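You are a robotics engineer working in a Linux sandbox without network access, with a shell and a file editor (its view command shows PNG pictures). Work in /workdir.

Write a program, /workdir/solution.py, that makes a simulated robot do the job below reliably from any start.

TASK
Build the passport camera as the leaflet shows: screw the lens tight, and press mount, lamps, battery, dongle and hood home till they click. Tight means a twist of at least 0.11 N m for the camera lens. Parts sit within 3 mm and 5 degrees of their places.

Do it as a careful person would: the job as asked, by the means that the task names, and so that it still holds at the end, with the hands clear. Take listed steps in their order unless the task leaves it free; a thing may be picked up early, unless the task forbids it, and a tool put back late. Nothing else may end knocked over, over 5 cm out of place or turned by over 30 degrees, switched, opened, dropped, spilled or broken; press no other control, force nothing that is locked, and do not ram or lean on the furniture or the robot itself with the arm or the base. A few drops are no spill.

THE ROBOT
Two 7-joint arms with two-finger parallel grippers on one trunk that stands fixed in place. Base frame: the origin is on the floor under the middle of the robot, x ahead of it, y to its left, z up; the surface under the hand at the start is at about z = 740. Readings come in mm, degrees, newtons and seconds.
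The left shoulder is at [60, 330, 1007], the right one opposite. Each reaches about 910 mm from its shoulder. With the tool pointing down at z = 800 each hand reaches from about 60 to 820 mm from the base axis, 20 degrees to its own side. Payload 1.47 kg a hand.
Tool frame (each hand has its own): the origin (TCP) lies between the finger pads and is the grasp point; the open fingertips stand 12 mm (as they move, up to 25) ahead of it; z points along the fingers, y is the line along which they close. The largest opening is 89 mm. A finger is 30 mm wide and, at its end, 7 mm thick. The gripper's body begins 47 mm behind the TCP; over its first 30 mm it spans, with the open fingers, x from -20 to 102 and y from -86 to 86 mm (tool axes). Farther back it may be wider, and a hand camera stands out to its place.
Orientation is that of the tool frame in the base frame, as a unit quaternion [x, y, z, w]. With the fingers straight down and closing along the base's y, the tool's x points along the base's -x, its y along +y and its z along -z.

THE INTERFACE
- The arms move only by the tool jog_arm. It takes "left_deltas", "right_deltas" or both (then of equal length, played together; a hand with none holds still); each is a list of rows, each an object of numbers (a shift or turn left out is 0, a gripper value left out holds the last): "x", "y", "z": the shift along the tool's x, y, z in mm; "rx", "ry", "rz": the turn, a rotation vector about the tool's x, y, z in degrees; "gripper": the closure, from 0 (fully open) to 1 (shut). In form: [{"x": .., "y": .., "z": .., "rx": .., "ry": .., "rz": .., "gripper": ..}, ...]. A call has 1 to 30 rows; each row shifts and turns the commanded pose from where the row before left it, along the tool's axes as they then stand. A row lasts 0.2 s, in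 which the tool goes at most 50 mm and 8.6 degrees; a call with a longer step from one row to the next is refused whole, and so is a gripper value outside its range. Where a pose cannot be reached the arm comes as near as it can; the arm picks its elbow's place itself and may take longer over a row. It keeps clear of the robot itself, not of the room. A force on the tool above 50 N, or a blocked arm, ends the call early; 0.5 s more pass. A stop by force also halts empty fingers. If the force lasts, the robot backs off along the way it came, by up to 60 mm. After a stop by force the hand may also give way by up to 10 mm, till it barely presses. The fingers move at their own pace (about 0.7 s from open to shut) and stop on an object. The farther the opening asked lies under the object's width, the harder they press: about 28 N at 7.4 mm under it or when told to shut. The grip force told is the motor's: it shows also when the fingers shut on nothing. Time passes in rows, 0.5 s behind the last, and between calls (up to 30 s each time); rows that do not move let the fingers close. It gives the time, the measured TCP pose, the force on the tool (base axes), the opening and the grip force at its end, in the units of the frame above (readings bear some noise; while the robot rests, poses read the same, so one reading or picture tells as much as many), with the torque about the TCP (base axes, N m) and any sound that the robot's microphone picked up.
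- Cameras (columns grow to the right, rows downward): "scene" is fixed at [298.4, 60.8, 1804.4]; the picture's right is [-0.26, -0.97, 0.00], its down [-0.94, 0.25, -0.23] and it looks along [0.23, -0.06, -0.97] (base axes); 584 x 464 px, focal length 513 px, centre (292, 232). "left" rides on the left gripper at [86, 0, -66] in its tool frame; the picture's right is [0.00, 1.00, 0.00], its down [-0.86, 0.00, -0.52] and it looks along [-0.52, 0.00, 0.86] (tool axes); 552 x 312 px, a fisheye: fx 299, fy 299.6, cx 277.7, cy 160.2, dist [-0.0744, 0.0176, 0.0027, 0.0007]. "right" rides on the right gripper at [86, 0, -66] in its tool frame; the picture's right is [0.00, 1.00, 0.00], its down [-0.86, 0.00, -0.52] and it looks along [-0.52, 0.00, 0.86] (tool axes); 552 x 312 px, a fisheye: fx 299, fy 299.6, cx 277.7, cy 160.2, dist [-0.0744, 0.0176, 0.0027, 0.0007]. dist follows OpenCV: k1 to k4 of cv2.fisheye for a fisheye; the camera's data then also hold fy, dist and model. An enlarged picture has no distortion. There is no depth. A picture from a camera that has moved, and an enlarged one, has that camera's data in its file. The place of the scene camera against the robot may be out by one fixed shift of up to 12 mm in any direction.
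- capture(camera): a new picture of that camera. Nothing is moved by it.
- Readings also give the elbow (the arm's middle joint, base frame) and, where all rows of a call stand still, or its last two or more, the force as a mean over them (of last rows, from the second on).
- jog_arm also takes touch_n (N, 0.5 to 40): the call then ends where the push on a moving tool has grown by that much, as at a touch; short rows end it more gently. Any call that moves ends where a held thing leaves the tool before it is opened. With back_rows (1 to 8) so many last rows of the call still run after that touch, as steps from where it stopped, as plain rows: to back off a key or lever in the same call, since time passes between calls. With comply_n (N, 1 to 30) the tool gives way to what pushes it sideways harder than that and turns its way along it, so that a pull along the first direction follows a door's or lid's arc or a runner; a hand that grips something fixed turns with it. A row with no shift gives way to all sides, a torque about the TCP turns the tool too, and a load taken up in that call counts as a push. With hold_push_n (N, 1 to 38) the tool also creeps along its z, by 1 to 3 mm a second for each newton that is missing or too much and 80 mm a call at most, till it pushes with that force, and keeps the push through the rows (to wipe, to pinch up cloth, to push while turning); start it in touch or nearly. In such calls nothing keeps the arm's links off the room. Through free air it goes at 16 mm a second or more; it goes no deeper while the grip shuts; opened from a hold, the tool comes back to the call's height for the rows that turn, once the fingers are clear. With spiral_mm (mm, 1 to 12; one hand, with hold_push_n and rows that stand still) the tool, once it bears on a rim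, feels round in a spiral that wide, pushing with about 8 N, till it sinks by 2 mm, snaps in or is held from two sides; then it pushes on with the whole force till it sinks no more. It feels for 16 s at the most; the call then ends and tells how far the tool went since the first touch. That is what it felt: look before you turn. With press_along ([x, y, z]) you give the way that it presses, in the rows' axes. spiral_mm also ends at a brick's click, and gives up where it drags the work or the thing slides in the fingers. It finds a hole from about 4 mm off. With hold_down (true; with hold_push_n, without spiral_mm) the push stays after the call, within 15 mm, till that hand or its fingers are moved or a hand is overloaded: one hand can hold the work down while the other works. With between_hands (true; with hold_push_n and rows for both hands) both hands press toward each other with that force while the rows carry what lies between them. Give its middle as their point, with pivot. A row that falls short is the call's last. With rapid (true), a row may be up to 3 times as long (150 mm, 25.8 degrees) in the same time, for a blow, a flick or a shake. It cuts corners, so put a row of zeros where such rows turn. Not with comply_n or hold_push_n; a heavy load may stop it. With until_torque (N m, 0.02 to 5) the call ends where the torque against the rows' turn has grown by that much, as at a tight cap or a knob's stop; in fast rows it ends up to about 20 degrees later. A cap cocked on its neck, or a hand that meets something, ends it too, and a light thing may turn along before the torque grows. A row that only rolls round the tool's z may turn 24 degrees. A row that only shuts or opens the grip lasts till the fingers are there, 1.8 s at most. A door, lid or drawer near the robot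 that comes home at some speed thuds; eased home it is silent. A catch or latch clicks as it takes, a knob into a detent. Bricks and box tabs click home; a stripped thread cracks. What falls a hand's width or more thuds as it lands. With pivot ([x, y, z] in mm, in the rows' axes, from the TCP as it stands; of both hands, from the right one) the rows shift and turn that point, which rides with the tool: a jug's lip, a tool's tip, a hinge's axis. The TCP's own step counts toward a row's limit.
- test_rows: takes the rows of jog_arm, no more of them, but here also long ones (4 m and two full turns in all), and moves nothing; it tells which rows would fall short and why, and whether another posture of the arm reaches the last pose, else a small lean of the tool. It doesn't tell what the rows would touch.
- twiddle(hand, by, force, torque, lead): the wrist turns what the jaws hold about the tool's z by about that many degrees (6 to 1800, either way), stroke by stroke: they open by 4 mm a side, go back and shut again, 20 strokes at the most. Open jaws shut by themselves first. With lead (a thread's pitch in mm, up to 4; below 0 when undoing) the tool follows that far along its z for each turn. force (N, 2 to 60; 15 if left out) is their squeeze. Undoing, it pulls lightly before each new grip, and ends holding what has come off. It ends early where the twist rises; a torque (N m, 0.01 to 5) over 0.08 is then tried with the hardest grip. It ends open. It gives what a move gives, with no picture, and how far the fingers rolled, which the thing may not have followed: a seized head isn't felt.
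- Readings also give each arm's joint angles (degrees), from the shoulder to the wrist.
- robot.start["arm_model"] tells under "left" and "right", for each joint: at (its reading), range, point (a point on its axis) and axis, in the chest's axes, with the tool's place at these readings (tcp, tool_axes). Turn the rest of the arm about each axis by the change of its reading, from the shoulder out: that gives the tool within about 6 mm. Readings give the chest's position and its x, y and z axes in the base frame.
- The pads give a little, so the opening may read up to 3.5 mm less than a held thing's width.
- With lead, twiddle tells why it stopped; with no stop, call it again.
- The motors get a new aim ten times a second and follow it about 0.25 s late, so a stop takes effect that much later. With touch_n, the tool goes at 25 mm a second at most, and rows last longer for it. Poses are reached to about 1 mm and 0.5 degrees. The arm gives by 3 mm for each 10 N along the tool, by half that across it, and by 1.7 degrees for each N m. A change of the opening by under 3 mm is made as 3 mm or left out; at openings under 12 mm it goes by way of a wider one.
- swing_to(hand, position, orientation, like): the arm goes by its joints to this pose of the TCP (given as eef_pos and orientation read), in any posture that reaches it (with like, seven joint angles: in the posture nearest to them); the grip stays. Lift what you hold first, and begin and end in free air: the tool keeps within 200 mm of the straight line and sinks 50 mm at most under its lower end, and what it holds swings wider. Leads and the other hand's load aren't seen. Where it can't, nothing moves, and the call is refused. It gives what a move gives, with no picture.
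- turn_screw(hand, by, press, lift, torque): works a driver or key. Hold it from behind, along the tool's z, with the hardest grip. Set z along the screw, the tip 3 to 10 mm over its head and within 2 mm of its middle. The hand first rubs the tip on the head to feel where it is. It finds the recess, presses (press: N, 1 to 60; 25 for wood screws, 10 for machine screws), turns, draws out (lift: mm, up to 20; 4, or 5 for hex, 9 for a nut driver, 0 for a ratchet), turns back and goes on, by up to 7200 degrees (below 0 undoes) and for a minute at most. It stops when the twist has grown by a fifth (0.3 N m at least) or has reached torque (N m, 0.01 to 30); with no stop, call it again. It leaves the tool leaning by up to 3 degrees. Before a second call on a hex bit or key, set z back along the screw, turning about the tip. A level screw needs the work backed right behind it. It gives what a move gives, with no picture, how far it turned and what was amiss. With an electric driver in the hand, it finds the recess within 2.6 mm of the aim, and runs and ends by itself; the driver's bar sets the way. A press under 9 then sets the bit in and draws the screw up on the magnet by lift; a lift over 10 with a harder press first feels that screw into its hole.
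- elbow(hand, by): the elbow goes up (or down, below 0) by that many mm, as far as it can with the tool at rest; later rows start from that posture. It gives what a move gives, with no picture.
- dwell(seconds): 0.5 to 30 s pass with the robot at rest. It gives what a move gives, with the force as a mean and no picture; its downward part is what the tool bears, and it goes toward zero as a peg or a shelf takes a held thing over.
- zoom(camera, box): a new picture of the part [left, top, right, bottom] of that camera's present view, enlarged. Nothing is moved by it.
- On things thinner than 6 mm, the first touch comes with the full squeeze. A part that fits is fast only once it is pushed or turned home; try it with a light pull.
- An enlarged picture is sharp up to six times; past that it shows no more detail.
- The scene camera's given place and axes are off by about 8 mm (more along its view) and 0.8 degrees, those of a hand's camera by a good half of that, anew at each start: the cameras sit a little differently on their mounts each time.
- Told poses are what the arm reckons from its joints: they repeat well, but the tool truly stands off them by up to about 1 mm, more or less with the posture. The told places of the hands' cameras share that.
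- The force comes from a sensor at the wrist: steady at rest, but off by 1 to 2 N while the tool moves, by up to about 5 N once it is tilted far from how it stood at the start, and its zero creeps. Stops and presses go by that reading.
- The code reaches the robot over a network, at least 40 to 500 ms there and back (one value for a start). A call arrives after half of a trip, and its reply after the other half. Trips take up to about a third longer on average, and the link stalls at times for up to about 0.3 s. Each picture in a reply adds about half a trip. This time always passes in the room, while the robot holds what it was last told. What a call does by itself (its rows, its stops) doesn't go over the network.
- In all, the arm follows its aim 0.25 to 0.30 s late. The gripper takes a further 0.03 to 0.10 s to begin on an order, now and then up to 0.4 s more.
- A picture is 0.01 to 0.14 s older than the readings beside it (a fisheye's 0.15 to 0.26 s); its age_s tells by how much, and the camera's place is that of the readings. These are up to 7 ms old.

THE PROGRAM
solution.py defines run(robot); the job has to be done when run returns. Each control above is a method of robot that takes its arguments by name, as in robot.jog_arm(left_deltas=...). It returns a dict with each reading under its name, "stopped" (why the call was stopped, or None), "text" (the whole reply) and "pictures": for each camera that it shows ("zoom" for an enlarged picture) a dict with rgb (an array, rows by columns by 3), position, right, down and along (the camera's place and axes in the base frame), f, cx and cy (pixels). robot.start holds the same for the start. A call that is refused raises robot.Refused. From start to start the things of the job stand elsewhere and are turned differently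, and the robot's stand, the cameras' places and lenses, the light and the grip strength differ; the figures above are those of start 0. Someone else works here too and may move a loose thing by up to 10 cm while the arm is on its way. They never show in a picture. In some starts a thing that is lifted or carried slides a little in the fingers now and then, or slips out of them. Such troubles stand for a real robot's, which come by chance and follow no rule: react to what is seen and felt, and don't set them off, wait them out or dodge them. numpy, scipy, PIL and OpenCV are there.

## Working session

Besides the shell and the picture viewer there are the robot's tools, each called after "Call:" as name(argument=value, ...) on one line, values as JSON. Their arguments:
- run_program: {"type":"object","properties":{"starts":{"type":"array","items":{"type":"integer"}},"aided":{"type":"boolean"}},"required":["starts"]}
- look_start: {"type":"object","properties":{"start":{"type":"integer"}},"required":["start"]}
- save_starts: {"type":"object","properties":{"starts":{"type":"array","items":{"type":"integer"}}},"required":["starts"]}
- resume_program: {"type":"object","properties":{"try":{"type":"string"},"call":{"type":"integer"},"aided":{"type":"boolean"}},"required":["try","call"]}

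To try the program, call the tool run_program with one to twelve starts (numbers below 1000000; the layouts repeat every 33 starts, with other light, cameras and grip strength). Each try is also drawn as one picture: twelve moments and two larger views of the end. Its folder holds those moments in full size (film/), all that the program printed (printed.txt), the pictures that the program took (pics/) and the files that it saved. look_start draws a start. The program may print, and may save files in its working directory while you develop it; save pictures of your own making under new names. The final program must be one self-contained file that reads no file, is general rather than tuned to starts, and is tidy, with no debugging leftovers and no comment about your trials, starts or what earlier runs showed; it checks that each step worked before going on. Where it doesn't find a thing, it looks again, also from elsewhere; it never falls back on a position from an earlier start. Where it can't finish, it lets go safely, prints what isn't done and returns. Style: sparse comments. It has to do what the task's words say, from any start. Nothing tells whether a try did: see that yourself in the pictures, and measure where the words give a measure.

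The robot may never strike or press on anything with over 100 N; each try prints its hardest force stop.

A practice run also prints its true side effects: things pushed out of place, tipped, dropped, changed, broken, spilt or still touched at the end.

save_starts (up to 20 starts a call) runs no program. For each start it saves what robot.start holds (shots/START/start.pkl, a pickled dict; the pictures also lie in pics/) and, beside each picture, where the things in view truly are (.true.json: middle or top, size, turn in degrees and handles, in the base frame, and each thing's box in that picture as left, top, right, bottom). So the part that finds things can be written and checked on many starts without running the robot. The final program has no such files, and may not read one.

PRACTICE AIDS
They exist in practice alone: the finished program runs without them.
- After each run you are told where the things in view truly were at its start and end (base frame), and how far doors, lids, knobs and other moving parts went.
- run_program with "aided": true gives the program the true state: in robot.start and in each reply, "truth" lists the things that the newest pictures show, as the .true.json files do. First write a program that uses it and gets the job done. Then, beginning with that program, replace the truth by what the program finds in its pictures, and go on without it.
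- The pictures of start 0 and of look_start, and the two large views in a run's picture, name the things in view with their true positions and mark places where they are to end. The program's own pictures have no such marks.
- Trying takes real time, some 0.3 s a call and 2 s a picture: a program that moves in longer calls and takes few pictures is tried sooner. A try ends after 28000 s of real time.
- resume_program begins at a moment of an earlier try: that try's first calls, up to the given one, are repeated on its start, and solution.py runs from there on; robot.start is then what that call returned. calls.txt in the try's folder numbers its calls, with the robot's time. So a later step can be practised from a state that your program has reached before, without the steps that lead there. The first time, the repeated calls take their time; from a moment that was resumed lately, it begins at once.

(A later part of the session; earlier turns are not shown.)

```bash
cd /workdir && cat src/p7_task.py
```

```text
# ---------------------------------------------------------------- the job

class Job:
    def __init__(self, robot):
        self.sounds = Counter()
        self.arms = [Arm(robot, hand, self.sounds) for hand in HANDS]
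        self.world = World()
        self.rounds = 0
        self.pending = None
        self.retried = []
        self.silent = []

    # ---- getting about

    def travel(self, arm, goal, opening=None):
        for other in self.arms:
            if other is not arm and other.aim.p[1] * SIDE[other.hand] < 200 + max(goal.p[1] * SIDE[other.hand], 60):
                self.park(other)
        self.cross(arm, goal, opening)

    def cross(self, arm, goal, opening=None):
        """Goes to the goal, by way of the usual posture if need be."""
        if not (arm.contorted and norm(goal.p - arm.aim.p) > 80):
            with suppress(Shortfall):
                return self.fly(arm, goal, opening)
        rest = np.array([520, 280 * SIDE[arm.hand], 1000.0])
        try:
            self.fly(arm, Pose(rest, arm.aim.R if arm.wrist_flipped else pointing(yaw_pitch(arm.aim.R)[0])))
        except Shortfall:
            arm.rise(rest[2] - arm.pose.p[2])
        with suppress(Setback):
            arm.swing(Pose(rest, pointing(0)))
        self.fly(arm, goal, opening)

    def fly(self, arm, goal, opening=None):
        points = hand_points(round(max(arm.width, opening or 0)))
        if arm.held:
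            outline_points = arm.held.pose(POINTS[arm.held.kind][::3])
            points = np.vstack([points, np.c_[outline_points, np.zeros(len(outline_points))]])
        corners = route(arm, arm.aim, goal, points, self.world.obstacles())
        if opening is not None and norm(corners[0].p - arm.aim.p) > 3 and arm.aim.p[2] < TABLE + 100:
            arm.move(corners.pop(0))
        arm.move(*corners, opening=opening)

    def park(self, arm):
        side = SIDE[arm.hand]
        if arm.aim.p[1] * side < 520 or arm.aim.p[0] > 400:
            self.cross(arm, Pose(np.array([330, 530 * side, 960.0]), pointing(30 * side)))

    def stations(self, arm):
        """The poses to look over the table from; others in each round."""
        shift = [(0, 0), (25, -70), (-25, 60), (10, -120)][self.rounds % 4]
        return [Pose(np.array([x, y * SIDE[arm.hand], 1080.0]), pointing(0, 31 if x < 600 else 36))
                for x, y in np.add([(380, 230), (530, 290), (670, 230)], shift)]

    def prepare(self):
        arms = [arm for arm in self.arms if arm.offset is None]
        for arm in sorted(arms, key=lambda arm: -arm.pose.p[1] * SIDE[arm.hand]):
            arm.swing(self.stations(arm)[0])
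        for arm in arms:
            arm.calibrate()

    def survey(self):
        views = []
        for arm in self.arms:
            stations, own = self.stations(arm), []
            if self.world.housing:
                self.travel(arm, stations[0], OPEN)
            for pose in stations:
                arm.move(pose, opening=OPEN)
                own.append(arm.look())
            if arm.gain is None:
                arm.gain = white_balance(own)
                for view in own:
                    view.balance(arm.gain)
            views += own
        self.world.update(views)

    # ---- taking a part

    def choose(self, thing, place, takers):
        """A plan to seat the thing, or to set it down at a better spot first; and whether it seats."""
        world = self.world
        seat = world.housing @ at(*place)
        if not (toppled(thing.kind, thing.pose.R) or thing.leaning):
            direct = plan_seating(takers, thing, seat, world)
            if direct is None or direct.cost > 13:
                relay = plan_relay(self.arms, takers, thing, seat, world)
                if relay and (direct is None or relay.cost + 1 < direct.cost):
                    return relay, False
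            if direct:
                return direct, True
        return plan_rescue(reachable_grips(takers, thing, world, rescue_grips), thing, world), False

    def examine(self, arm, thing):
        """Finds from close by how the thing lies; true if that took looks from other sides too."""
        world, views, guesses = self.world, [], []
        middle, start = thing.middle, arm.aim
        for turn in (0, 100, -100, 55, -55, 30, -30):
            if turn:
                pose = at(*middle, turn) @ at(*-middle) @ start
                if strain(arm, pose, arm.width, near(world.obstacles(), middle), 0) == np.inf:
                    continue
                self.cross(arm, pose)
            views.append(arm.look(middle, 0.5 * np.ptp(POINTS[thing.kind], axis=0).max() + 30))
            found = world.guesses(views[-1], thing)
            guesses += found
            clear = found[0].plain and all(found[0].score - rival.score > 0.1 for rival in found[1:])
            if clear and not turn or len(views) == 3 or max(guess.score for guess in guesses) < 0.3:
                break
        world.settle(thing, views, guesses)
        return len(views) > 1

    def drag(self, thing):
        """Draws a thing that can't be gripped where it lies into free room, with the fingertips on its top."""
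        top = np.append(thing.middle[:2], thing.pose(POINTS[thing.kind])[:, 2].max())
        plan = plan_touch(self.arms, top, 0, self.world, thing)
        if plan:
            arm = plan.arm
            self.travel(arm, plan.grip.moved(15 * UP), 0)
            if arm.feel(plan.grip.moved((thing.bottom - top[2] - 2) * UP), 2):
                arm.push(4, np.tile(way_out(self.world, thing) / 12, (12, 1)))
            arm.rise(35)

    def take(self, thing, place):
        """Grips the thing; returns the plan and whether that leads to the seat."""
        world = self.world
        plan = (None if toppled(thing.kind, thing.pose.R) else self.choose(thing, place, self.arms)[0]) or plan_touch(self.arms, thing.middle + 15 * UP, 40, world, thing)
        if plan is None:
            raise Setback(f"the {thing.kind} is out of reach")
        for _ in range(3):
            arm = plan.arm
            self.travel(arm, plan.grip.moved(LOOK_RISE * UP), plan.opening)
            thorough = self.examine(arm, thing)
            plan, seats = self.choose(thing, place, [arm])
            if plan is None:
                plan, seats = self.choose(thing, place, [other for other in self.arms if other is not arm])
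            if plan is None:
                self.drag(thing)
                raise Setback(f"there was no room to take the {thing.kind}")
            above = plan.grip.moved(LOOK_RISE * UP)
            if plan.arm is arm and (thorough or norm(above.p - arm.aim.p) < 14 and norm(rotvec(above.R @ arm.aim.R.T)) < 20):
                break
        arm = plan.arm
        self.travel(arm, above, plan.opening)
        if arm.feel(plan.grip, 4, 5):
            if arm.pose.p[2] > plan.grip.p[2] + 3:
                arm.failed.append(plan.grip)
                if sum(norm(pose.p - plan.grip.p) < 30 for pose in arm.failed) > 1:
                    arm.rise(35)
                    self.drag(thing)
                raise Setback(f"the fingers met something over the {thing.kind}")
            arm.follow([arm.aim.moved(1.5 * UP)])
        arm.grip(plan.width - 8)
        if abs(arm.width - plan.width) > 1.6:
            arm.failed.append(plan.grip)
            arm.grip(plan.opening)
            raise Setback(f"the fingers missed the {thing.kind}")
        arm.held = Thing(thing.kind, centred(arm.pose, thing))
        world.loose.remove(thing)
        return plan, seats

    def set_down(self, arm, goal):
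        """Lowers the held thing onto the table and lets go."""
        tool = goal @ arm.held.pose.inv()
        self.travel(arm, tool.moved(30 * UP))
        if not arm.feel(tool.moved(10 * UP), 4, 5):
            arm.feel(tool.moved(-3 * UP), 1.5)
        kind = arm.held.kind
        self.world.loose.append(Thing(kind, standing(kind, squared(kind, goal.R, UP), Thing(kind, goal).middle, TABLE)))
        arm.release(14)
        arm.rise(35)

    def put_aside(self, arm):
        thing = Thing(arm.held.kind, arm.aim @ arm.held.pose)
        plan = plan_rescue([Plan(0, arm, arm.aim, arm.width, arm.width, None)], thing, self.world)
        if plan is None:
            raise Setback("no room to set the part down")
        self.set_down(arm, plan.goal)

    def empty_hands(self):
        for arm in self.arms:
            if arm.pose.p[2] < TABLE + 150:
                arm.rise(25)
            try:
                if arm.held:
                    self.put_aside(arm)
            except Setback:
                if arm.held:
                    arm.feel(arm.aim.moved((TABLE - 3 - Thing(arm.held.kind, arm.aim @ arm.held.pose).bottom) * UP), 2)
                    arm.release(14)
                arm.rise(35)

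    # ---- seating a part

    def clicks_due(self):
        return sum(kind in CLICKING for kind, _ in self.world.seated) - len(self.silent)

    def sight(self, arm, place):
        """With the part over its seat: finds it in the fingers and gives the pose that it is to take."""
        world, kind = self.world, arm.held.kind
        view = arm.look(world.housing(place) + (PARTS[kind].rim + 8) * UP, 62)
        spread = [2, 0.4, 1, 0.3, 0.2 if kind == "dongle" else 2, 0.3]
        held, share = refit(view, kind, view.tool @ arm.held.pose, spread, axes=view.tool.R,
                            behind=world.pieces(world.assembly()) + view.front)
        if share < 0.2:
            raise Setback(f"the {kind} has shifted in the fingers")
        arm.held.pose = view.tool.inv() @ held
        seat = world.find_seat(view, place, PARTS[kind].base, Thing(kind, held).pieces())
        if is_round(kind):
            return Pose(seat.p, rot(*np.degrees(np.cross(held.R[:, 2], UP))) @ held.R)
        return Pose(seat.p, seat.R if seat.R[:, 0] @ held.R[:, 0] > 0 else seat.R @ rot(z=180))

    def lower(self, arm, home, radius):
        """Lowers the held part toward this pose of the tool and feels round; true once it is in its seat."""
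        kind = arm.held.kind
        part, clicks = PARTS[kind], arm.clicks + (kind in CLICKING)

        def higher_than(height):
            return not (kind in CLICKING and arm.clicks >= clicks) and arm.pose.p[2] - home.p[2] > height

        arm.move(home.moved((part.rim + 7) * UP))
        if kind == "lens":
            # A lens that meets its thread while gripped pries the mount loose, so it is let go just above.
            if not arm.feel(home.moved(part.drop * UP), 1.5):
                arm.true_up(home.p)
            return not higher_than(part.drop + 1.5)
        arm.feel(home.moved(-3 * UP), 1.5)
        arm.push(5)
        if higher_than(part.catch + 1.2):
            arm.push_straight(4)
            arm.rub(radius)
        arm.push_straight(8)
        arm.push_home(home, clicks, *(14, 20) if kind in CLICKING else ())
        return not higher_than(part.rim - 0.7 if kind == "filter" else (part.rim + part.catch) / 2) or arm.enclosed()

    def insert(self, arm, goal, place):
        """Brings the held part into its seat."""
        kind = arm.held.kind
        rim = PARTS[kind].rim
        for radius in (2, 2.5, 3.5, 4):
            self.travel(arm, (goal @ arm.held.pose.inv()).moved(max(rim + 11, 52 - place[2]) * UP))
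            goal = self.sight(arm, place)
            home = goal @ arm.held.pose.inv()
            if self.lower(arm, home, radius):
                return
            # It stood on the rim, which tells how far it has slid in the fingers.
            slide = np.clip(arm.pose.p[2] - home.p[2] - rim - 1.5, 0, 6)
            arm.held.pose = arm.held.pose.moved(-slide * arm.pose.R[2])
            arm.rise(10)
        raise Setback(f"the {kind} does not go into its seat")

    def draw_near(self, arm):
        """With the board on its pins: draws the housing closer if no hand could stand upright over the lens."""
        lens = Pose(self.world.housing([*CENTRE, 90]), pointing(0))
        best = max(self.arms, key=lambda arm: spare_reach(arm, lens))
        lack, way = 18 - spare_reach(best, lens), (best.shoulder - lens.p) * FLAT
        if lack > 0:
            start = arm.pose.p
            arm.feel(arm.aim.moved(min(lack + 8, 40) * way / norm(way)), 2, 25)
            self.world.housing = self.world.housing.moved((arm.pose.p - start) * FLAT)
            arm.push_straight(2)

    def bring(self, kind, place):
        """Fetches a part, by way of a better spot if need be, and lets it go in its seat."""
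        world = self.world
        for _ in range(4):
            things = [t for t in world.loose if t.kind == kind]
            if not things:
                raise Setback(f"no {kind} is in sight")
            thing = max(things, key=lambda t: t.middle[0] + 1000 * min(t.score, 0.3) + 10 * world.level(t.middle))
            world.letdowns.append(copy(thing))
            plan, seats = self.take(thing, place)
            world.letdowns.pop()
            if seats:
                break
            self.set_down(plan.arm, plan.goal)
        else:
            raise Setback(f"the {kind} cannot be brought to its seat")
        arm = plan.arm
        self.insert(arm, plan.goal, place)
        if kind == "board":
            self.draw_near(arm)
        world.seated.append((kind, place))
        self.pending = kind, place
        arm.release(7)
        arm.rise(TABLE + place[2] + POINTS[kind][:, 2].max() + 18 - (arm.pose.p[2] - tip(arm.width)))

    # ---- making it fast

    def press(self, kind, place, hard=False):
        """Presses a part with the fingertips till all has clicked; gives how far above home it then stands."""
        world, part = self.world, PARTS[kind]
        seat = world.housing(place)
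        stack = {other: spot[2] + POINTS[other][:, 2].max() for other, spot in world.seated if spot[:2] == place[:2]}
        opening, face, yaws = *part.press, range(0, 360, 15)
        buried = kind == "mount" and "filter" in stack
        if buried:
            # It clicks only when pressed itself, so the fingers reach down to its two corners without a pin.
            opening, face, yaws = 56 if "hood" in stack else 49, 8, bearing(world.housing.R[:, 0]) + np.array([45, 225])
        plan = plan_touch(self.arms, seat + face * UP, opening, world, yaws=yaws)
        if plan is None:
            raise Setback(f"no way to press the {kind}")
        arm, over = plan.arm, max(stack.values()) - place[2] - face
        self.travel(arm, plan.grip.moved((over + 25) * UP), opening)
        home = plan.grip.moved((world.find_seat(arm.look(seat, 85), place, None).p - seat) * FLAT)
        arm.move(home.moved((over + part.rim + 5) * UP))
        if arm.feel(home.moved(-4 * UP), 1.5):
            arm.push(5)
            if arm.pose.p[2] - home.p[2] > part.catch + 1.5 and kind not in CLICKING:
                arm.rub(3)
        height = arm.pose.p[2] - home.p[2]
        if -2.5 < height < part.rim + 1.5:
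            arm.push_home(home, self.clicks_due(), *(10, 18, 24, 28, 32, 35, 38, 38) if kind in CLICKING else ())
            if hard and arm.clicks < self.clicks_due() and arm.pose.p[2] > home.p[2] - 1.5:
                arm.shove()
            height = max(arm.pose.p[2] - home.p[2], 0)
        arm.rise(over + 25)
        if not (buried or -2.5 < height < (part.rim + 3 if kind == "lens" else (part.rim + part.catch) / 2)):
            self.unseat(kind, place)
        return height

    def unseat(self, kind, place):
        self.world.seated.remove((kind, place))
        self.pending = None
        raise Setback(f"the {kind} is not in its seat")

    def screw(self, place, strokes):
        """Runs the lens in by up to so many long strokes, then tightens it; true once it is tight."""
        centre = self.world.housing([*CENTRE, 70])
        arm = min(self.arms, key=lambda arm: norm(arm.aim.p - centre) - 200 * min(spare_reach(arm, Pose(centre + 25 * UP, pointing(0))), 5))
        outward = bearing(centre - arm.shoulder)
        self.travel(arm, Pose(centre + 50 * UP, pointing(outward - 45)), 76)
        centre[:2] = self.world.find_seat(arm.look(centre, 62), place, "lens").p[:2]
        arm.move(Pose(centre + 45 * UP, pointing(outward - 45)))
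        if arm.feel(Pose(centre, pointing(outward - 45)), 4, 5):
            raise Setback("the fingers met something beside the lens")
        # Two grips crosswise right a lens that stands askew and tell where its axis is.
        for turn, opening in ((-45, 76), (45, 54)):
            arm.move(Pose(centre, pointing(outward + turn)))
            arm.grip(0)
            across_pads, found = arm.pose.R[:, 1] * FLAT, abs(arm.width - 42) < 2
            centre = centre + across_pads * (across_pads @ (arm.pose.p - centre))
            arm.grip(opening)
            if not found:
                arm.rise(55)
                self.unseat("lens", place)
        for _ in range(strokes):
            arm.move(Pose(centre, pointing(outward + 126)))
            free = arm.run_in(42, 252)
            arm.move(Pose(centre, arm.aim.R))
            if not free:
                break
        for _ in range(5):
            arm.move(Pose(centre, pointing(outward + 45)), opening=54)
            tight = arm.twiddle(600, 0.18)
            if tight:
                break
        arm.rise(55)
        return tight

    def click_home(self, place):
        """Presses the part nearest to this place, and after a pop the others too, till no click is missing."""
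        suspects = sorted((step for step in self.world.seated if step[0] in CLICKING),
                          key=lambda step: norm(np.subtract(step[1], place)))
        for rank, step in enumerate(suspects[:1] * 2 + suspects[1:] * bool(self.sounds["pop"])):
            if self.arms[0].clicks < self.clicks_due():
                self.press(*step, hard=rank == 1)

    def fasten(self, kind, place):
        """Sees to it that the part last brought is home, and that all before it still are."""
        height = 0 if kind in CLICKING else self.press(kind, place)
        self.click_home(place)
        if kind == "lens":
            tight = self.screw(place, 4 if height > 2 else 0)
            self.click_home(place)
            down = self.press(kind, place) < 2
            if not (tight or down):
                self.unseat(kind, place)
            if not (tight and down):
                raise Setback("the lens is not screwed tight")
        missing = self.clicks_due() - self.arms[0].clicks
        if missing > 0 and kind in CLICKING and (kind, place) not in self.retried:
            self.retried.append((kind, place))
            self.unseat(kind, place)
        self.silent += [kind if kind in CLICKING else "mount"] * missing

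    # ---- the whole

    def remaining(self):
        """The parts still to go on, step by step."""
        return [[self.pending]] * bool(self.pending) + self.world.steps_left()

    def install(self):
        step = max(self.remaining()[0], key=lambda item: self.world.housing(item[1])[0])
        if not self.pending:
            self.bring(*step)
        self.fasten(*step)
        self.pending = None

    def build(self):
        setbacks = 0
        while self.remaining() and setbacks < 7 and self.rounds < 30:
            try:
                self.empty_hands()
                self.prepare()
                self.survey()
                while self.remaining():
                    self.install()
                    setbacks = 0
            except (Setback, ValueError, cv2.error) as setback:
                print(f"Looking again: {setback}")
                setbacks += 1
            self.rounds += 1

    def finish(self):
        self.empty_hands()
        for arm in self.arms:
            try:
                if self.world.housing:
                    self.park(arm)
            except Setback:
                arm.rise(100)
        undone = [f"fit the {kind}" for step in self.remaining() for kind, _ in step]
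        undone += [f"click the {kind} home" for kind in self.silent]
        print("Not done: " + ", ".join(undone) if undone else "The camera is built.")


def run(robot):
    job = Job(robot)
    job.build()
    job.finish()
```

```bash
cd /workdir && cat src/p6_arm.py
```

```text
# ---------------------------------------------------------------- one arm

POSTURE = [5.0, -10.0, 0.0, 120.0, 0.0, 60.0, 5.0]


class Arm:
    def __init__(self, robot, hand, sounds):
        self.robot, self.hand, self.sounds = robot, hand, sounds
        self.shoulder = np.array([60.0, 330.0 * SIDE[hand], 1007.0])
        self.mount = self.offset = self.gain = self.wide = self.held = None
        self.failed = []
        self.call("dwell", seconds=0.5)
        self.aim, self.readings = self.pose, 1

    def call(self, name, **arguments):
        try:
            reply = getattr(self.robot, name)(**arguments)
        except self.robot.Refused as refusal:
            raise Setback(f"{name} was refused: {refusal}") from None
        if f"{self.hand}_eef_pos" in reply:
            self.pose = Pose(np.array(reply[f"{self.hand}_eef_pos"], float),
                             Rotation.from_quat(reply[f"{self.hand}_orientation"]).as_matrix())
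            self.width = reply[f"{self.hand}_width"]
            self.joints = np.array(reply[f"{self.hand}_joint angles"])
            self.force = np.array(reply[f"{self.hand}_ft_force"])
        self.sounds.update(re.findall("snap|click|pop", "".join(re.findall("heard:.*", reply["text"]))))
        if self.held and "held thing left the tool" in (reply["stopped"] or ""):
            self.held, self.aim, self.readings = None, self.pose, 0
            raise Setback("the part slipped out of the fingers")
        return reply

    @property
    def clicks(self):
        """How many parts have clicked home and not popped out again."""
        return self.sounds["snap"] + self.sounds["click"] - self.sounds["pop"]

    @property
    def wrist_flipped(self):
        return abs(self.joints[4]) > 90 and self.joints[5] < 10

    @property
    def contorted(self):
        """Whether the arm has drifted into a mirrored posture, where joints soon run out."""
        return abs(self.joints[2]) > 75 or self.wrist_flipped

    def reluctance(self, pose):
        """A cost for turning the hand far, and for poses like those that failed."""
        again = sum(norm(pose.p - other.p) < 30 and abs(pose.R[:, 1] @ other.R[:, 1]) > 0.95 for other in self.failed)
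        return abs(twist(self, pose) - twist(self, self.aim)) / 250 + norm(pose.p - self.aim.p) / 500 + 3 * again

    def jog(self, rows, **options):
        return self.call("jog_arm", **{f"{self.hand}_deltas": rows}, **options)

    def follow(self, poses, opening=None, **options):
        """Runs through the poses; returns why it stopped early, if it did."""
        rows = []
        for a, b in zip([self.aim, *poses], poses):
            step = a.inv() @ b
            rows.append(dict(zip(("x", "y", "z", "rx", "ry", "rz"), map(float, [*step.p, *rotvec(step.R)]))))
        rows.append({})
        if opening is not None:
            rows[0]["gripper"] = float(1 - opening / OPEN)
        for first in range(0, len(rows), 30):
            stopped = self.jog(rows[first:first + 30], **options)["stopped"]
            if stopped:
                self.aim, self.readings = self.pose, 0
                return stopped
        # The commanded pose is not told: it is reckoned from the rows and from the mean of the readings.
        self.readings += 1
        goal, share = [self.aim, *poses][-1], 1 / min(self.readings, 8)
        if norm(self.pose.p - goal.p) > 2.5:
            share, self.readings = 1, 0
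        self.aim = goal.moved(share * (self.pose.p - goal.p)).turned(rot(*share * rotvec(self.pose.R @ goal.R.T)))
        return None

    def move(self, *corners, opening=None):
        for allowed in (3.5, 3.5, 6):
            poses = [pose for a, b in zip([self.aim, *corners], corners) for pose in sweep(self, a, b)]
            stopped = self.follow(poses, opening)
            goal, corners = corners[-1], corners[-1:]
            miss = norm(self.pose.p - goal.p) + 2 * norm(rotvec(self.pose.R @ goal.R.T))
            if stopped or miss > 25:
                break
            if miss < allowed:
                return
        self.failed.append(goal)
        raise Shortfall(f"the {self.hand} hand did not get there")

    def true_up(self, point):
        """Takes out what is left of a sideways miss."""
        for _ in range(3):
            miss = (point - self.pose.p) * FLAT
            if norm(miss) > 0.5:
                self.follow([self.aim.moved(miss)])

    def rise(self, height):
        while height > 10 and spare_reach(self, self.aim.moved(height * UP)) < 2:
            height -= 5
        goal = self.aim.moved(height * UP)
        if "left the tool" in (self.follow(sweep(self, self.aim, goal, 20)) or ""):
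            self.follow(sweep(self, self.aim, goal, 20))

    def feel(self, goal, step, force=4.0):
        """Goes toward the goal in short rows; true if something was touched."""
        self.zero = self.force
        count = int(np.ceil(norm(goal.p - self.aim.p) / step)) or 1
        turn = rotvec(goal.R @ self.aim.R.T)
        poses = [self.aim.moved(s * (goal.p - self.aim.p)).turned(rot(*s * turn)) for s in np.arange(1, count + 1) / count]
        return self.follow(poses, touch_n=force) is not None

    def grip(self, opening):
        self.jog([{"gripper": float(1 - opening / OPEN)}])

    def release(self, gap):
        self.held = None
        self.grip(min(self.width + gap, OPEN))

    def downward(self):
        """The way to press down, leaning toward the shoulder against the arm's give."""
        outward = (self.pose.p - self.shoulder) * FLAT
        return -UP - 0.28 * self.pose.R[2, 2] ** 2 * outward / norm(outward)

    def push(self, force, shifts=np.zeros((5, 3))):
        rows = [dict(zip("xyz", map(float, shift))) for shift in shifts @ self.pose.R]
        self.jog(rows, hold_push_n=force, press_along=(self.downward() @ self.pose.R).tolist())
        self.aim, self.readings = self.pose, 0

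    def push_straight(self, force, anchor=None):
        """Presses down and gives way to what bore sideways, but comes back from a drift off the anchor."""
        shifts = np.zeros((5, 3))
        shifts[0] = np.clip((self.force - self.zero) / 4 + (0 if anchor is None else anchor - self.pose.p), -2.5, 2.5) * FLAT
        self.push(force, shifts)

    def push_home(self, home, clicks, *forces):
        """Presses ever harder till so many clicks are reached or the fingers slip past home, then eases off."""
        anchor = self.pose.p
        for force in forces:
            if self.clicks < clicks and self.pose.p[2] > min(home.p[2], anchor[2] - 1) - 1.5:
                self.push_straight(force, anchor)
        self.push(2)

    def shove(self):
        """Presses a little harder than a held push can."""
        self.feel(self.aim.moved(50 * self.downward()), 2, 40)
        self.push(2)

    def enclosed(self):
        """Whether the held part, eased off what it rests on, is kept from moving sideways."""
        self.rise(1 + 0.85 * np.clip(self.force[2] - self.zero[2], 2, 5))
        places = []
        for shift in (4, -8, 4):
            self.jog([{"y": shift}, {}, {}])
            places.append(self.pose.p)
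        return norm(places[0] - places[1]) < 3

    def rub(self, radius):
        """Circles out and back under a light push, so that the held part finds its hole."""
        turn = np.arange(28) * np.pi / 4
        reach = radius * np.interp(turn, [0, 5 * np.pi, 6 * np.pi, turn[-1]], [0.3, 1, 1, 0])
        path = reach[:, None] * np.c_[np.cos(turn), np.sin(turn), 0 * turn]
        self.push(4, np.diff(path, axis=0, prepend=0, append=np.zeros((2, 3))))

    def run_in(self, width, degrees):
        """Screws what is between the fingers, under a push that keeps its base seated; true if it ran freely."""
        self.grip(width - 2)
        stopped = self.jog([{"rz": 12, "z": 12 / 360}] * (degrees // 12), hold_push_n=10, until_torque=0.25,
                           press_along=(self.downward() @ self.pose.R).tolist())["stopped"]
        self.grip(width + 12)
        # The push has left the commanded pose about a millimetre deeper for each newton.
        self.aim = self.pose
        self.follow([self.aim.moved(-10 * self.downward())])
        return not stopped

    def twiddle(self, degrees, torque):
        """Screws with a light grip and rolls the wrist back; true if the torque was met at once."""
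        reply = self.call("twiddle", hand=self.hand, by=degrees, force=3, torque=torque, lead=1.0)
        self.aim, self.readings = self.pose, 0
        self.grip(60)
        excess = SIDE[self.hand] * (self.joints[6] - np.clip(self.joints[6], -90, 90))
        if excess:
            self.follow([self.aim @ at(0, 0, 0, turn) for turn in np.linspace(0, excess, 13)[1:]])
        return "torque" in (reply["stopped"] or "") and float(re.search(r"rolled: (\S+)", reply["text"])[1]) < 15

    def swing(self, pose):
        self.call("swing_to", hand=self.hand, position=pose.p.tolist(),
                  orientation=Rotation.from_matrix(pose.R).as_quat().tolist(), like=POSTURE)
        self.aim, self.readings = pose, 8

    def look(self, point=None, radius=None):
        """A picture from the hand's camera, enlarged about a point if one is given."""
        if point is None:
            reply = self.call("capture", camera=self.hand)
        else:
            camera = self.pose @ self.mount @ (self.offset or at(0, 0, 0))
            half = min(self.wide.shot["f"] * radius / norm(point - camera.p), 155)
            middle = np.clip(self.wide.project(point, camera), 0.6 * half, self.wide.size - 0.6 * half)
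            box = np.clip([middle - half, middle + half], 0, self.wide.size)
            reply = self.call("zoom", camera=self.hand, box=[int(v) for v in box.ravel()])
        view = View(next(iter(reply["pictures"].values())), self.offset, 1.0 if self.gain is None else self.gain)
        if self.mount is None:
            self.mount, self.wide = self.pose.inv() @ view.told, view
        view.tool = view.told @ self.mount.inv()
        view.front = [(look, view.tool(points)) for look, points in finger_shape(self.width)]
        return view

    def calibrate(self):
        self.call("dwell", seconds=1)
        self.mount = None
        self.look()
        views = [self.look(self.pose([0, 50 * s, 0]), 25) for s in (1, -1)]
        widths = [self.width] * 2
        self.grip(22)
        self.call("dwell", seconds=0.5)
        views.append(self.look(self.pose([0, 0, 8]), 30))
        offset, share = calibrate(views, widths + [self.width])
        self.grip(OPEN)
        if share < 0.4:
            raise Setback(f"the {self.hand} camera does not show the fingers clearly")
        self.offset = offset
```

```bash
cd /workdir && sed -n 440,480p runs/050_start12/log.txt | cut -c1-260; echo; sed -n 55,85p runs/050_start7/log.txt | cut -c1-220
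```

```text
   -> <664.6,71.1,765.2 yaw88.7 z1.000> hold <-9.3,-0.0,36.4 y-90 p-0> at <663.6,72.0,792.1 yaw88.8 z1.000> TRUE [663.0, 72.0, 803.0] yaw-91.0 tilt0 z[792.0, 814.0] housing <692.6,-17.5,740.0 yaw88.7 z1.000> TRUE [692.0, -17.0, 760.0] yaw89.0 tilt0 z[740.0, 78
  #243 463s R jog_arm 2r => <665.2,71.1,816.9 y-1 p14> w34.0 F[-0.3, 0.2, -1.1] 
  #244 465s R jog_arm 13r touch_n=4.00 => <665.0,71.1,810.7 y-1 p14> w34.0 F[-0.1, 0.3, -0.9] 7 : TOUCH
  #245 466s R jog_arm 5r hold_push_n=5 => <665.0,70.9,809.8 y-1 p14> w34.0 F[-1.8, -0.1, 4.4] 
  #246 468s R jog_arm 5r hold_push_n=4 => <664.8,70.9,809.7 y-1 p14> w34.0 F[0.1, 0.3, 3.7] 
  #247 475s R jog_arm 30r hold_push_n=4 => <664.9,70.9,809.4 y-1 p14> w34.0 F[1.2, 0.9, 3.1] 
  #248 476s R jog_arm 5r hold_push_n=8 => <664.8,70.8,809.3 y-1 p14> w34.0 F[0.0, 0.4, 7.0] 
  #249 478s R jog_arm 5r hold_push_n=14 => <664.9,70.8,808.8 y-1 p14> w34.0 F[-2.8, -1.1, 13.5] 
  #250 480s R jog_arm 5r hold_push_n=20 => <664.3,70.7,807.4 y-1 p15> w34.0 F[-1.1, -1.3, 18.7] 
  #251 481s R jog_arm 5r hold_push_n=2 => <664.6,70.9,807.4 y-1 p14> w34.0 F[2.2, 1.9, 2.0] 
 #252 482s R jog_arm 1r g41 => <664.5,70.9,807.3 y-1 p14> w41.2 F[-0.4, 0.2, -0.4] 
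 #253 484s R jog_arm 5r => <663.4,70.3,826.6 y-1 p14> w41.2 F[-0.5, 0.4, -0.7] 
 press( battery (88.00 30.00 26))
  #254 485s R jog_arm 2r => <663.7,70.3,840.0 y-1 p14> w41.2 F[-0.5, -0.1, -0.1] 
  #255 488s R jog_arm 9r g0 => <672.0,74.8,840.2 y30 p14> w0.0 F[-0.2, 0.0, -0.2] 
  #256 488s R zoom  box=(129 54 432 312) =>  
  fit housing moved [ 0.1  0.3 -0.7] turn [-0.  0.  0.] share 0.70
  #257 489s R jog_arm 2r => <671.8,76.1,827.3 y30 p14> w0.0 F[-0.3, 0.2, -0.4] 
  #258 492s R jog_arm 12r touch_n=4.00 => <672.0,75.9,819.6 y30 p14> w0.0 F[-0.4, 0.3, 0.1] 8 : TOUCH
  #259 493s R jog_arm 5r hold_push_n=5 => <672.0,75.9,819.5 y30 p15> w0.0 F[-0.9, -0.6, 6.2] 
  #260 495s R jog_arm 5r hold_push_n=10 => <671.9,75.9,819.5 y30 p15> w0.0 F[-2.9, -1.4, 11.2] 
  #261 496s R jog_arm 5r hold_push_n=18 => <671.6,75.7,819.6 y30 p15> w0.0 F[-0.4, -0.3, 18.0] 
  #262 498s R jog_arm 5r hold_push_n=24 => <672.1,76.2,818.7 y30 p16> w0.0 F[-1.5, 0.0, 24.3] 
  #263 500s R jog_arm 5r hold_push_n=28 => <671.2,75.8,815.5 y30 p16> w0.0 F[-1.1, -0.4, 1.0] heard: snap |  5 : the force on the tool passed its limit at 70 N (the readings are from after the stop)
  #264 501s R jog_arm 5r hold_push_n=2 => <671.2,75.8,815.5 y30 p16> w0.0 F[-1.3, -0.6, 2.9] 
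  #265 503s R jog_arm 5r => <670.9,75.3,838.6 y30 p16> w0.0 F[-0.4, 0.4, -0.7] 
  -> 0.25 
 ==== DONE battery TRUE [664.0, 71.0, 777.0] yaw-91.0 tilt0 z[766.0, 788.0] want [664.7  71.5 766. ] TRUE [692.0, -17.0, 760.0] yaw89.0 tilt0 z[740.0, 781.0]
 ==== INSTALL dongle [ 88. -45.  26.] after call 265
 take( dongle<718.6,-188.7,746.0 yaw0.0 z0.000> (88.00 -45.00 26))
   choose -> (Plan(7.5 r <718.6,-224.4,770.6 y-90 p-38> w18.6 o33 -> <739.7,69.7,766.0 yaw88.7 z1.000>) True) 
  #266 508s R jog_arm 23r g33 => <719.0,-223.9,820.9 y-90 p-38> w32.8 F[-0.5, 0.1, -0.4] 
  examine( R dongle<718.6,-188.7,746.0 yaw0.0 z0.000>)
   #267 508s R zoom  box=(160 0 409 214) =>  
   -> False dongle<713.2,-190.8,745.9 yaw8.2 z0.000>TRUE [717.0, -213.0, 746.0] yaw8.0 tilt90 z[740.0, 752.0] cpu1.6
   choose -> (Plan(6.6 r <718.3,-226.1,770.6 y-82 p-38> w18.6 o33 -> <739.7,69.7,766.0 yaw88.7 z1.000>) True) 
  #268 512s R jog_arm 6r g33 => <718.7,-225.9,820.5 y-82 p-38> w32.8 F[-0.2, 0.0, -0.5] 
  #269 515s R jog_arm 14r touch_n=5 => <719.1,-226.5,770.7 y-82 p-38> w32.8 F[-0.5, 0.5, -0.1] 
  #270 516s R jog_arm 1r g11 => <719.1,-226.5,770.7 y-82 p-38> w18.7 F[-0.6, 0.5, 0.0] 
  -> (Plan(6.6 r <718.3,-226.1,770.6 y-82 p-38> w18.6 o33 -> <739.7,69.7,766.0 yaw88.7 z1.000>) True)  cpu1.7
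 insert( R <739.7,69.7,766.0 yaw88.7 z1.000> (88.00 -45.00 26))

   #38 73s L jog_arm 30r => <653.6,186.5,825.3 y-98 p7> w65.9 F[-0.1, -0.3, -0.3] 
   #39 74s L jog_arm 2r => <653.5,186.6,825.7 y-100 p7> w65.9 F[0.1, -0.3, -0.5] 
   #40 74s L zoom  box=(170 78 370 277) =>  
   -> True board<651.3,185.5,749.0 yaw-86.8 z1.000>TRUE [651.0, 186.0, 756.0] yaw-87.0 tilt0 z[750.0, 761.0] cpu10.6
   choose -> (Plan(5.7 l <651.4,185.1,772.2 y-87 p14> w52 o66 -> <701.4,12.8,766.0 yaw-92.1 z1.000>) True) 
  #41 85s L jog_arm 7r g66 => <651.4,184.8,822.3 y-87 p14> w65.9 F[-0.1, 0.0, -0.6] 
  #42 88s L jog_arm 14r touch_n=5 => <651.2,185.0,772.5 y-87 p14> w65.9 F[-0.3, -0.3, -0.9] 
  #43 90s L jog_arm 1r g44 => <651.1,185.2,772.4 y-87 p14> w52.1 F[-0.3, -0.2, -0.7] 
  -> (Plan(5.7 l <651.4,185.1,772.2 y-87 p14> w52 o66 -> <701.4,12.8,766.0 yaw-92.1 z1.000>) True)  cpu10.8
 insert( L <701.4,12.8,766.0 yaw-92.1 z1.000> (-30.00 0.00 26))
  #44 94s L jog_arm 12r => <702.0,12.7,816.6 y-92 p14> w52.1 F[0.2, 0.0, -0.6] 
  sight( L (-30.00 0.00 26))
   #45 94s L zoom  box=(128 85 411 312) =>  
   fit board moved [-0.  -0.4  0.3] turn [ 0.1 -0.  -0. ] share 0.74
   fit housing moved [-1.2 -0.6 -0.2] turn [-0.  -0.  -0.2] share 0.84
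   -> <700.2,12.2,765.8 yaw-92.3 z1.000> hold <-5.6,0.0,22.4 y0 p14> at <701.9,12.7,793.5 yaw-91.9 z1.000> TRUE [702.0, 12.0, 800.0] yaw-92.0 tilt0 z[794.0, 805.0] housing <699.1,-17.7,740.0 yaw-92.3 z1.000> TRUE [699.0,
  #46 96s L jog_arm 2r => <700.7,12.0,811.3 y-92 p14> w52.1 F[-0.3, -0.1, -0.9] 
  #47 100s L jog_arm 18r touch_n=4.00 => <700.4,12.7,792.1 y-92 p14> w52.1 F[-0.7, -0.1, -0.1] 17 : TOUCH
  #48 102s L jog_arm 5r hold_push_n=5 => <700.2,12.9,792.0 y-92 p14> w52.1 F[0.6, -1.0, 4.6] 
  #49 104s L jog_arm 5r hold_push_n=8 => <700.4,12.9,792.0 y-92 p14> w52.1 F[0.4, -0.4, 7.9] 
  #50 106s L jog_arm 5r hold_push_n=2 => <700.5,12.8,792.0 y-92 p14> w52.1 F[-2.1, 0.4, 2.6] 
 draw_near( L)
  !! MOVED camera housing [699.0, -17.0, 760.0] yaw-92.0 -> [686.0, -10.0, 760.0] yaw-91.0 tilt0
  #51 109s L jog_arm 11r touch_n=25 => <686.0,20.3,792.3 y-92 p14> w52.1 F[7.1, -3.7, 0.1] 
  #52 111s L jog_arm 5r hold_push_n=2 => <686.1,20.3,792.2 y-92 p14> w52.1 F[4.6, -2.3, 0.6] 
 #53 113s L jog_arm 1r g59 => <686.0,20.3,791.9 y-92 p14> w58.9 F[-0.4, -0.3, -0.8] 
 #54 114s L jog_arm 5r => <684.4,21.2,814.9 y-92 p14> w59.1 F[-0.5, -0.2, -0.8] 
 press( board (-30.00 0.00 26))
  #55 116s L jog_arm 2r => <684.7,20.7,828.1 y-93 p14> w59.1 F[-0.1, -0.4, -0.6] 
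  #56 119s L jog_arm 11r g22 => <685.6,20.0,826.8 y-45 p-0> w21.9 F[0.0, -0.4, 0.0] 
  #57 119s L zoom  box=(115 20 425 312) =>  
```

```bash
cd /workdir && grep -h "passed its limit" runs/0[2-5]*/log.txt | cut -c1-200 | tail -40; sed -n 505,560p runs/050_start1/log.txt | cut -c1-200; grep -n pop runs/050_start1/log.txt | cut -c1-200
```

```text
  #381 710s L jog_arm 5r hold_push_n=28 => <713.1,62.1,814.9 y-0 p8> w0.0 F[0.4, 0.2, -0.4] heard: snap |  3 : the force on the tool passed its limit at 50 N (the readings are from after the stop)
  #313 549s R jog_arm 5r hold_push_n=28 => <662.5,-178.7,813.6 y0 p1> w0.0 F[-0.6, -0.1, 1.0] heard: snap |  3 : the force on the tool passed its limit at 50 N (the readings are from after the stop)
  #360 639s R jog_arm 5r hold_push_n=28 => <587.5,-179.7,835.0 y0 p1> w0.0 F[0.6, 0.5, 0.2] heard: snap |  5 : the force on the tool passed its limit at 50 N (the readings are from after the stop)
  #161 291s R jog_arm 5r hold_push_n=28 => <658.8,129.9,815.5 y30 p24> w0.0 F[-0.8, -0.5, 1.6] heard: snap |  2 : the force on the tool passed its limit at 50 N (the readings are from after the stop)
  #732 1847s R jog_arm 5r hold_push_n=24 => <637.9,-97.5,834.1 y-0 p1> w0.0 F[-0.2, -1.1, 0.2] heard: snap |  5 : the force on the tool passed its limit at 50 N (the readings are from after the stop)
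  #383 753s R jog_arm 5r hold_push_n=28 => <605.0,-82.5,833.9 y15 p1> w0.0 F[0.2, -0.1, -0.1] heard: snap |  4 : the force on the tool passed its limit at 50 N (the readings are from after the stop)
  #333 639s R jog_arm 5r hold_push_n=24 => <673.3,-152.6,834.2 y45 p1> w0.0 F[-0.5, 0.1, 1.5] heard: snap |  4 : the force on the tool passed its limit at 50 N (the readings are from after the stop)
  #420 869s L jog_arm 5r hold_push_n=24 => <447.4,75.7,835.0 y-60 p0> w0.0 F[-1.5, 0.6, 1.3] heard: snap |  5 : the force on the tool passed its limit at 50 N (the readings are from after the stop)
  #351 669s R jog_arm 5r hold_push_n=28 => <672.4,74.3,815.6 y15 p15> w0.0 F[-2.7, -1.8, 5.0] heard: snap |  5 : the force on the tool passed its limit at 56 N (the readings are from after the stop)
  #410 952s R twiddle  by=600 force=3 torque=0.18 lead=1.00 => <685.4,-5.2,812.3 y42 p0> w0.0 F[-0.3, 1.6, 2.2] J[ 23  61   9  50  -8  70 -12]  stopped: the force on the tool passed its limit at 50 N 
  #263 500s R jog_arm 5r hold_push_n=28 => <671.2,75.8,815.5 y30 p16> w0.0 F[-1.1, -0.4, 1.0] heard: snap |  5 : the force on the tool passed its limit at 70 N (the readings are from after the stop)
  #307 579s R jog_arm 5r hold_push_n=28 => <662.9,-178.4,813.6 y0 p2> w0.0 F[0.3, 0.1, 0.0] heard: snap |  4 : the force on the tool passed its limit at 50 N (the readings are from after the stop)
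  #348 665s R jog_arm 5r hold_push_n=28 => <588.6,-179.4,835.0 y-0 p1> w0.0 F[0.1, 0.5, 0.6] heard: snap |  5 : the force on the tool passed its limit at 50 N (the readings are from after the stop)
  #338 673s R jog_arm 5r hold_push_n=24 => <439.0,0.6,811.7 y15 p1> w0.0 F[0.2, -0.7, 0.2] heard: snap |  4 : the force on the tool passed its limit at 50 N (the readings are from after the stop)
   choose -> (Plan(9.1 r <825.8,-261.1,778.1 y60 p38> w34 o48 -> <440.0,-40.0,740.0 yaw150.0 z1.000>) False) 
  #286 543s R jog_arm 23r g48 => <826.9,-259.8,827.5 y60 p38> w47.5 F[0.4, 0.2, 0.1] 
  examine( R battery<827.4,-258.2,740.0 yaw150.0 z1.000>)
   #287 543s R zoom  box=(185 152 365 312) =>  
   -> False battery<827.7,-259.3,739.5 yaw162.9 z1.000>TRUE [828.0, -261.0, 751.0] yaw-17.0 tilt0 z[740.0, 762.0]
   choose -> (None False) 
   choose -> (None False) 
  drag( battery<827.7,-259.3,739.5 yaw162.9 z1.000>)
   #288 547s R jog_arm 9r g0 => <826.1,-260.9,805.5 y30 p38> w0.0 F[0.6, -0.1, 0.0] 
   #289 550s R jog_arm 21r touch_n=4.00 => <826.1,-261.0,789.5 y30 p38> w0.0 F[0.7, -0.2, 1.0] 11 : TOUCH
   !! MOVED camera battery [829.0, -261.0, 751.0] yaw-17.0 -> [829.0, -302.0, 751.0] yaw-17.0 tilt0
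   #290 553s R jog_arm 12r hold_push_n=4 => <826.4,-301.9,789.4 y30 p38> w0.0 F[0.2, -0.4, 4.3] 
   #291 555s R jog_arm 5r => <825.8,-300.5,821.8 y30 p38> w0.0 F[0.5, 0.1, -0.1] 
  SETBACK in take: there was no room to take the battery
 PRINT Looking again: there was no room to take the battery
 empty_hands()
  #292 556s R jog_arm 5r => <825.9,-300.6,847.1 y30 p38> w0.0 F[0.7, 0.0, -0.1] 
 prepare()
 survey()
  #293 560s L jog_arm 16r g89 => <354.4,289.6,1079.1 y-0 p31> w88.8 F[0.3, 0.7, 0.4] 
  #294 561s L jog_arm 2r g89 => <354.4,289.8,1079.0 y-0 p31> w88.8 F[0.1, 0.6, 0.5] 
  #295 561s L capture  =>  
  #296 564s L jog_arm 8r g89 => <505.2,350.2,1079.6 y-0 p31> w88.8 F[0.0, 0.6, 0.5] 
  #297 564s L capture  =>  
  #298 566s L jog_arm 8r g89 => <645.1,289.3,1080.1 y0 p36> w88.8 F[0.0, 0.8, 0.7] 
  #299 566s L capture  =>  
  #300 572s R jog_arm 25r g89 => <354.9,-289.1,1078.6 y-0 p31> w88.8 F[1.2, 0.2, -0.2] 
  #301 573s R jog_arm 2r g89 => <354.9,-289.1,1079.5 y-0 p31> w88.8 F[0.9, 0.0, 0.1] 
  #302 573s R capture  =>  
  #303 576s R jog_arm 8r g89 => <505.0,-349.3,1078.8 y0 p31> w88.8 F[0.7, -0.3, 0.0] 
  #304 576s R capture  =>  
  #305 578s R jog_arm 8r g89 => <645.2,-289.6,1079.4 y-0 p36> w88.8 F[0.7, -0.2, 0.1] 
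  #306 578s R capture  =>  
  fit housing moved [ 1.2  2.1 -0. ] turn [ 0.   0.  -0.4] share 0.88
  fit housing moved [ 0.9  1.6 -0. ] turn [ 0.  -0.  -0.4] share 1.00
  fit housing moved [ 0.8  2.5 -0. ] turn [-0.   0.  -0.6] share 0.96
  fit housing moved [0.1 0.5 0. ] turn [ 0.  -0.  -0.2] share 0.54
  fit housing moved [ 0.6  0.3 -0. ] turn [ 0.   0.  -0.5] share 0.49
  fit housing moved [0.3 0.1 0. ] turn [ 0.  -0.  -0.4] share 0.52
  fit housing moved [ 2.1 -1.2  0. ] turn [0.  0.  0.2] share 0.91
  fit housing moved [ 1.9 -1.9  0. ] turn [0.  0.  0.2] share 0.98
  fit housing moved [ 1.8 -1.   0. ] turn [ 0.  0. -0.] share 0.98
  fit housing moved [1.  1.3 0. ] turn [-0.  0. -0.] share 0.93
  fit housing moved [0.7 2.8 0. ] turn [-0.   0.   0.1] share 0.95
  fit housing moved [0.2 2.7 0. ] turn [-0.   0.   0.2] share 1.00
  -> None housing <636.9,9.6,740.0 yaw-80.4 z1.000> loose hoo(467,325):1.03 don(733,-346):0.97 len(430,177):0.44 bat(828,-298):0.40 clutter 206 cpu3.9
 ==== INSTALL battery [88. 30. 26.] after call 306
 take( battery<827.8,-298.5,740.0 yaw150.0 z1.000> (88.00 30.00 26))
   choose -> (Plan(7.6 r <828.1,-298.7,775.9 y-30 p22> w52 o66 -> <681.1,-72.2,766.0 yaw-80.4 z1.000>) True) 
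  #307 588s R jog_arm 25r g66 => <827.8,-298.6,825.6 y-30 p22> w65.6 F[0.8, -0.1, 0.0] 
  examine( R battery<827.8,-298.5,740.0 yaw150.0 z1.000>)
   #308 588s R zoom  box=(181 120 368 306) =>  
   -> False battery<828.4,-300.7,739.9 yaw-17.3 z1.000>TRUE [829.0, -302.0, 751.0] yaw-17.0 tilt0 z[740.0, 762.0]
   choose -> (Plan(5.9 r <828.8,-300.8,775.7 y-17 p22> w52 o66 -> <681.1,-72.2,766.0 yaw99.6 z1.000>) True) 
  #309 590s R jog_arm 2r => <827.4,-298.7,850.1 y-30 p22> w65.6 F[0.5, -0.1, -0.3] 
  #310 592s R jog_arm 7r g66 => <828.6,-300.6,825.4 y-17 p22> w65.6 F[1.0, -0.1, -0.3] 
743:  #438 876s L twiddle  by=600 force=3 torque=0.18 lead=1.00 => <630.9,41.6,810.0 y-42 p0> w42.1 F[-0.2, 0.5, 0.2] J[ 19  43  10  82  -8  56 -10] heard: pop | fingers rolled: 60.0 | strokes: 1 | st
```

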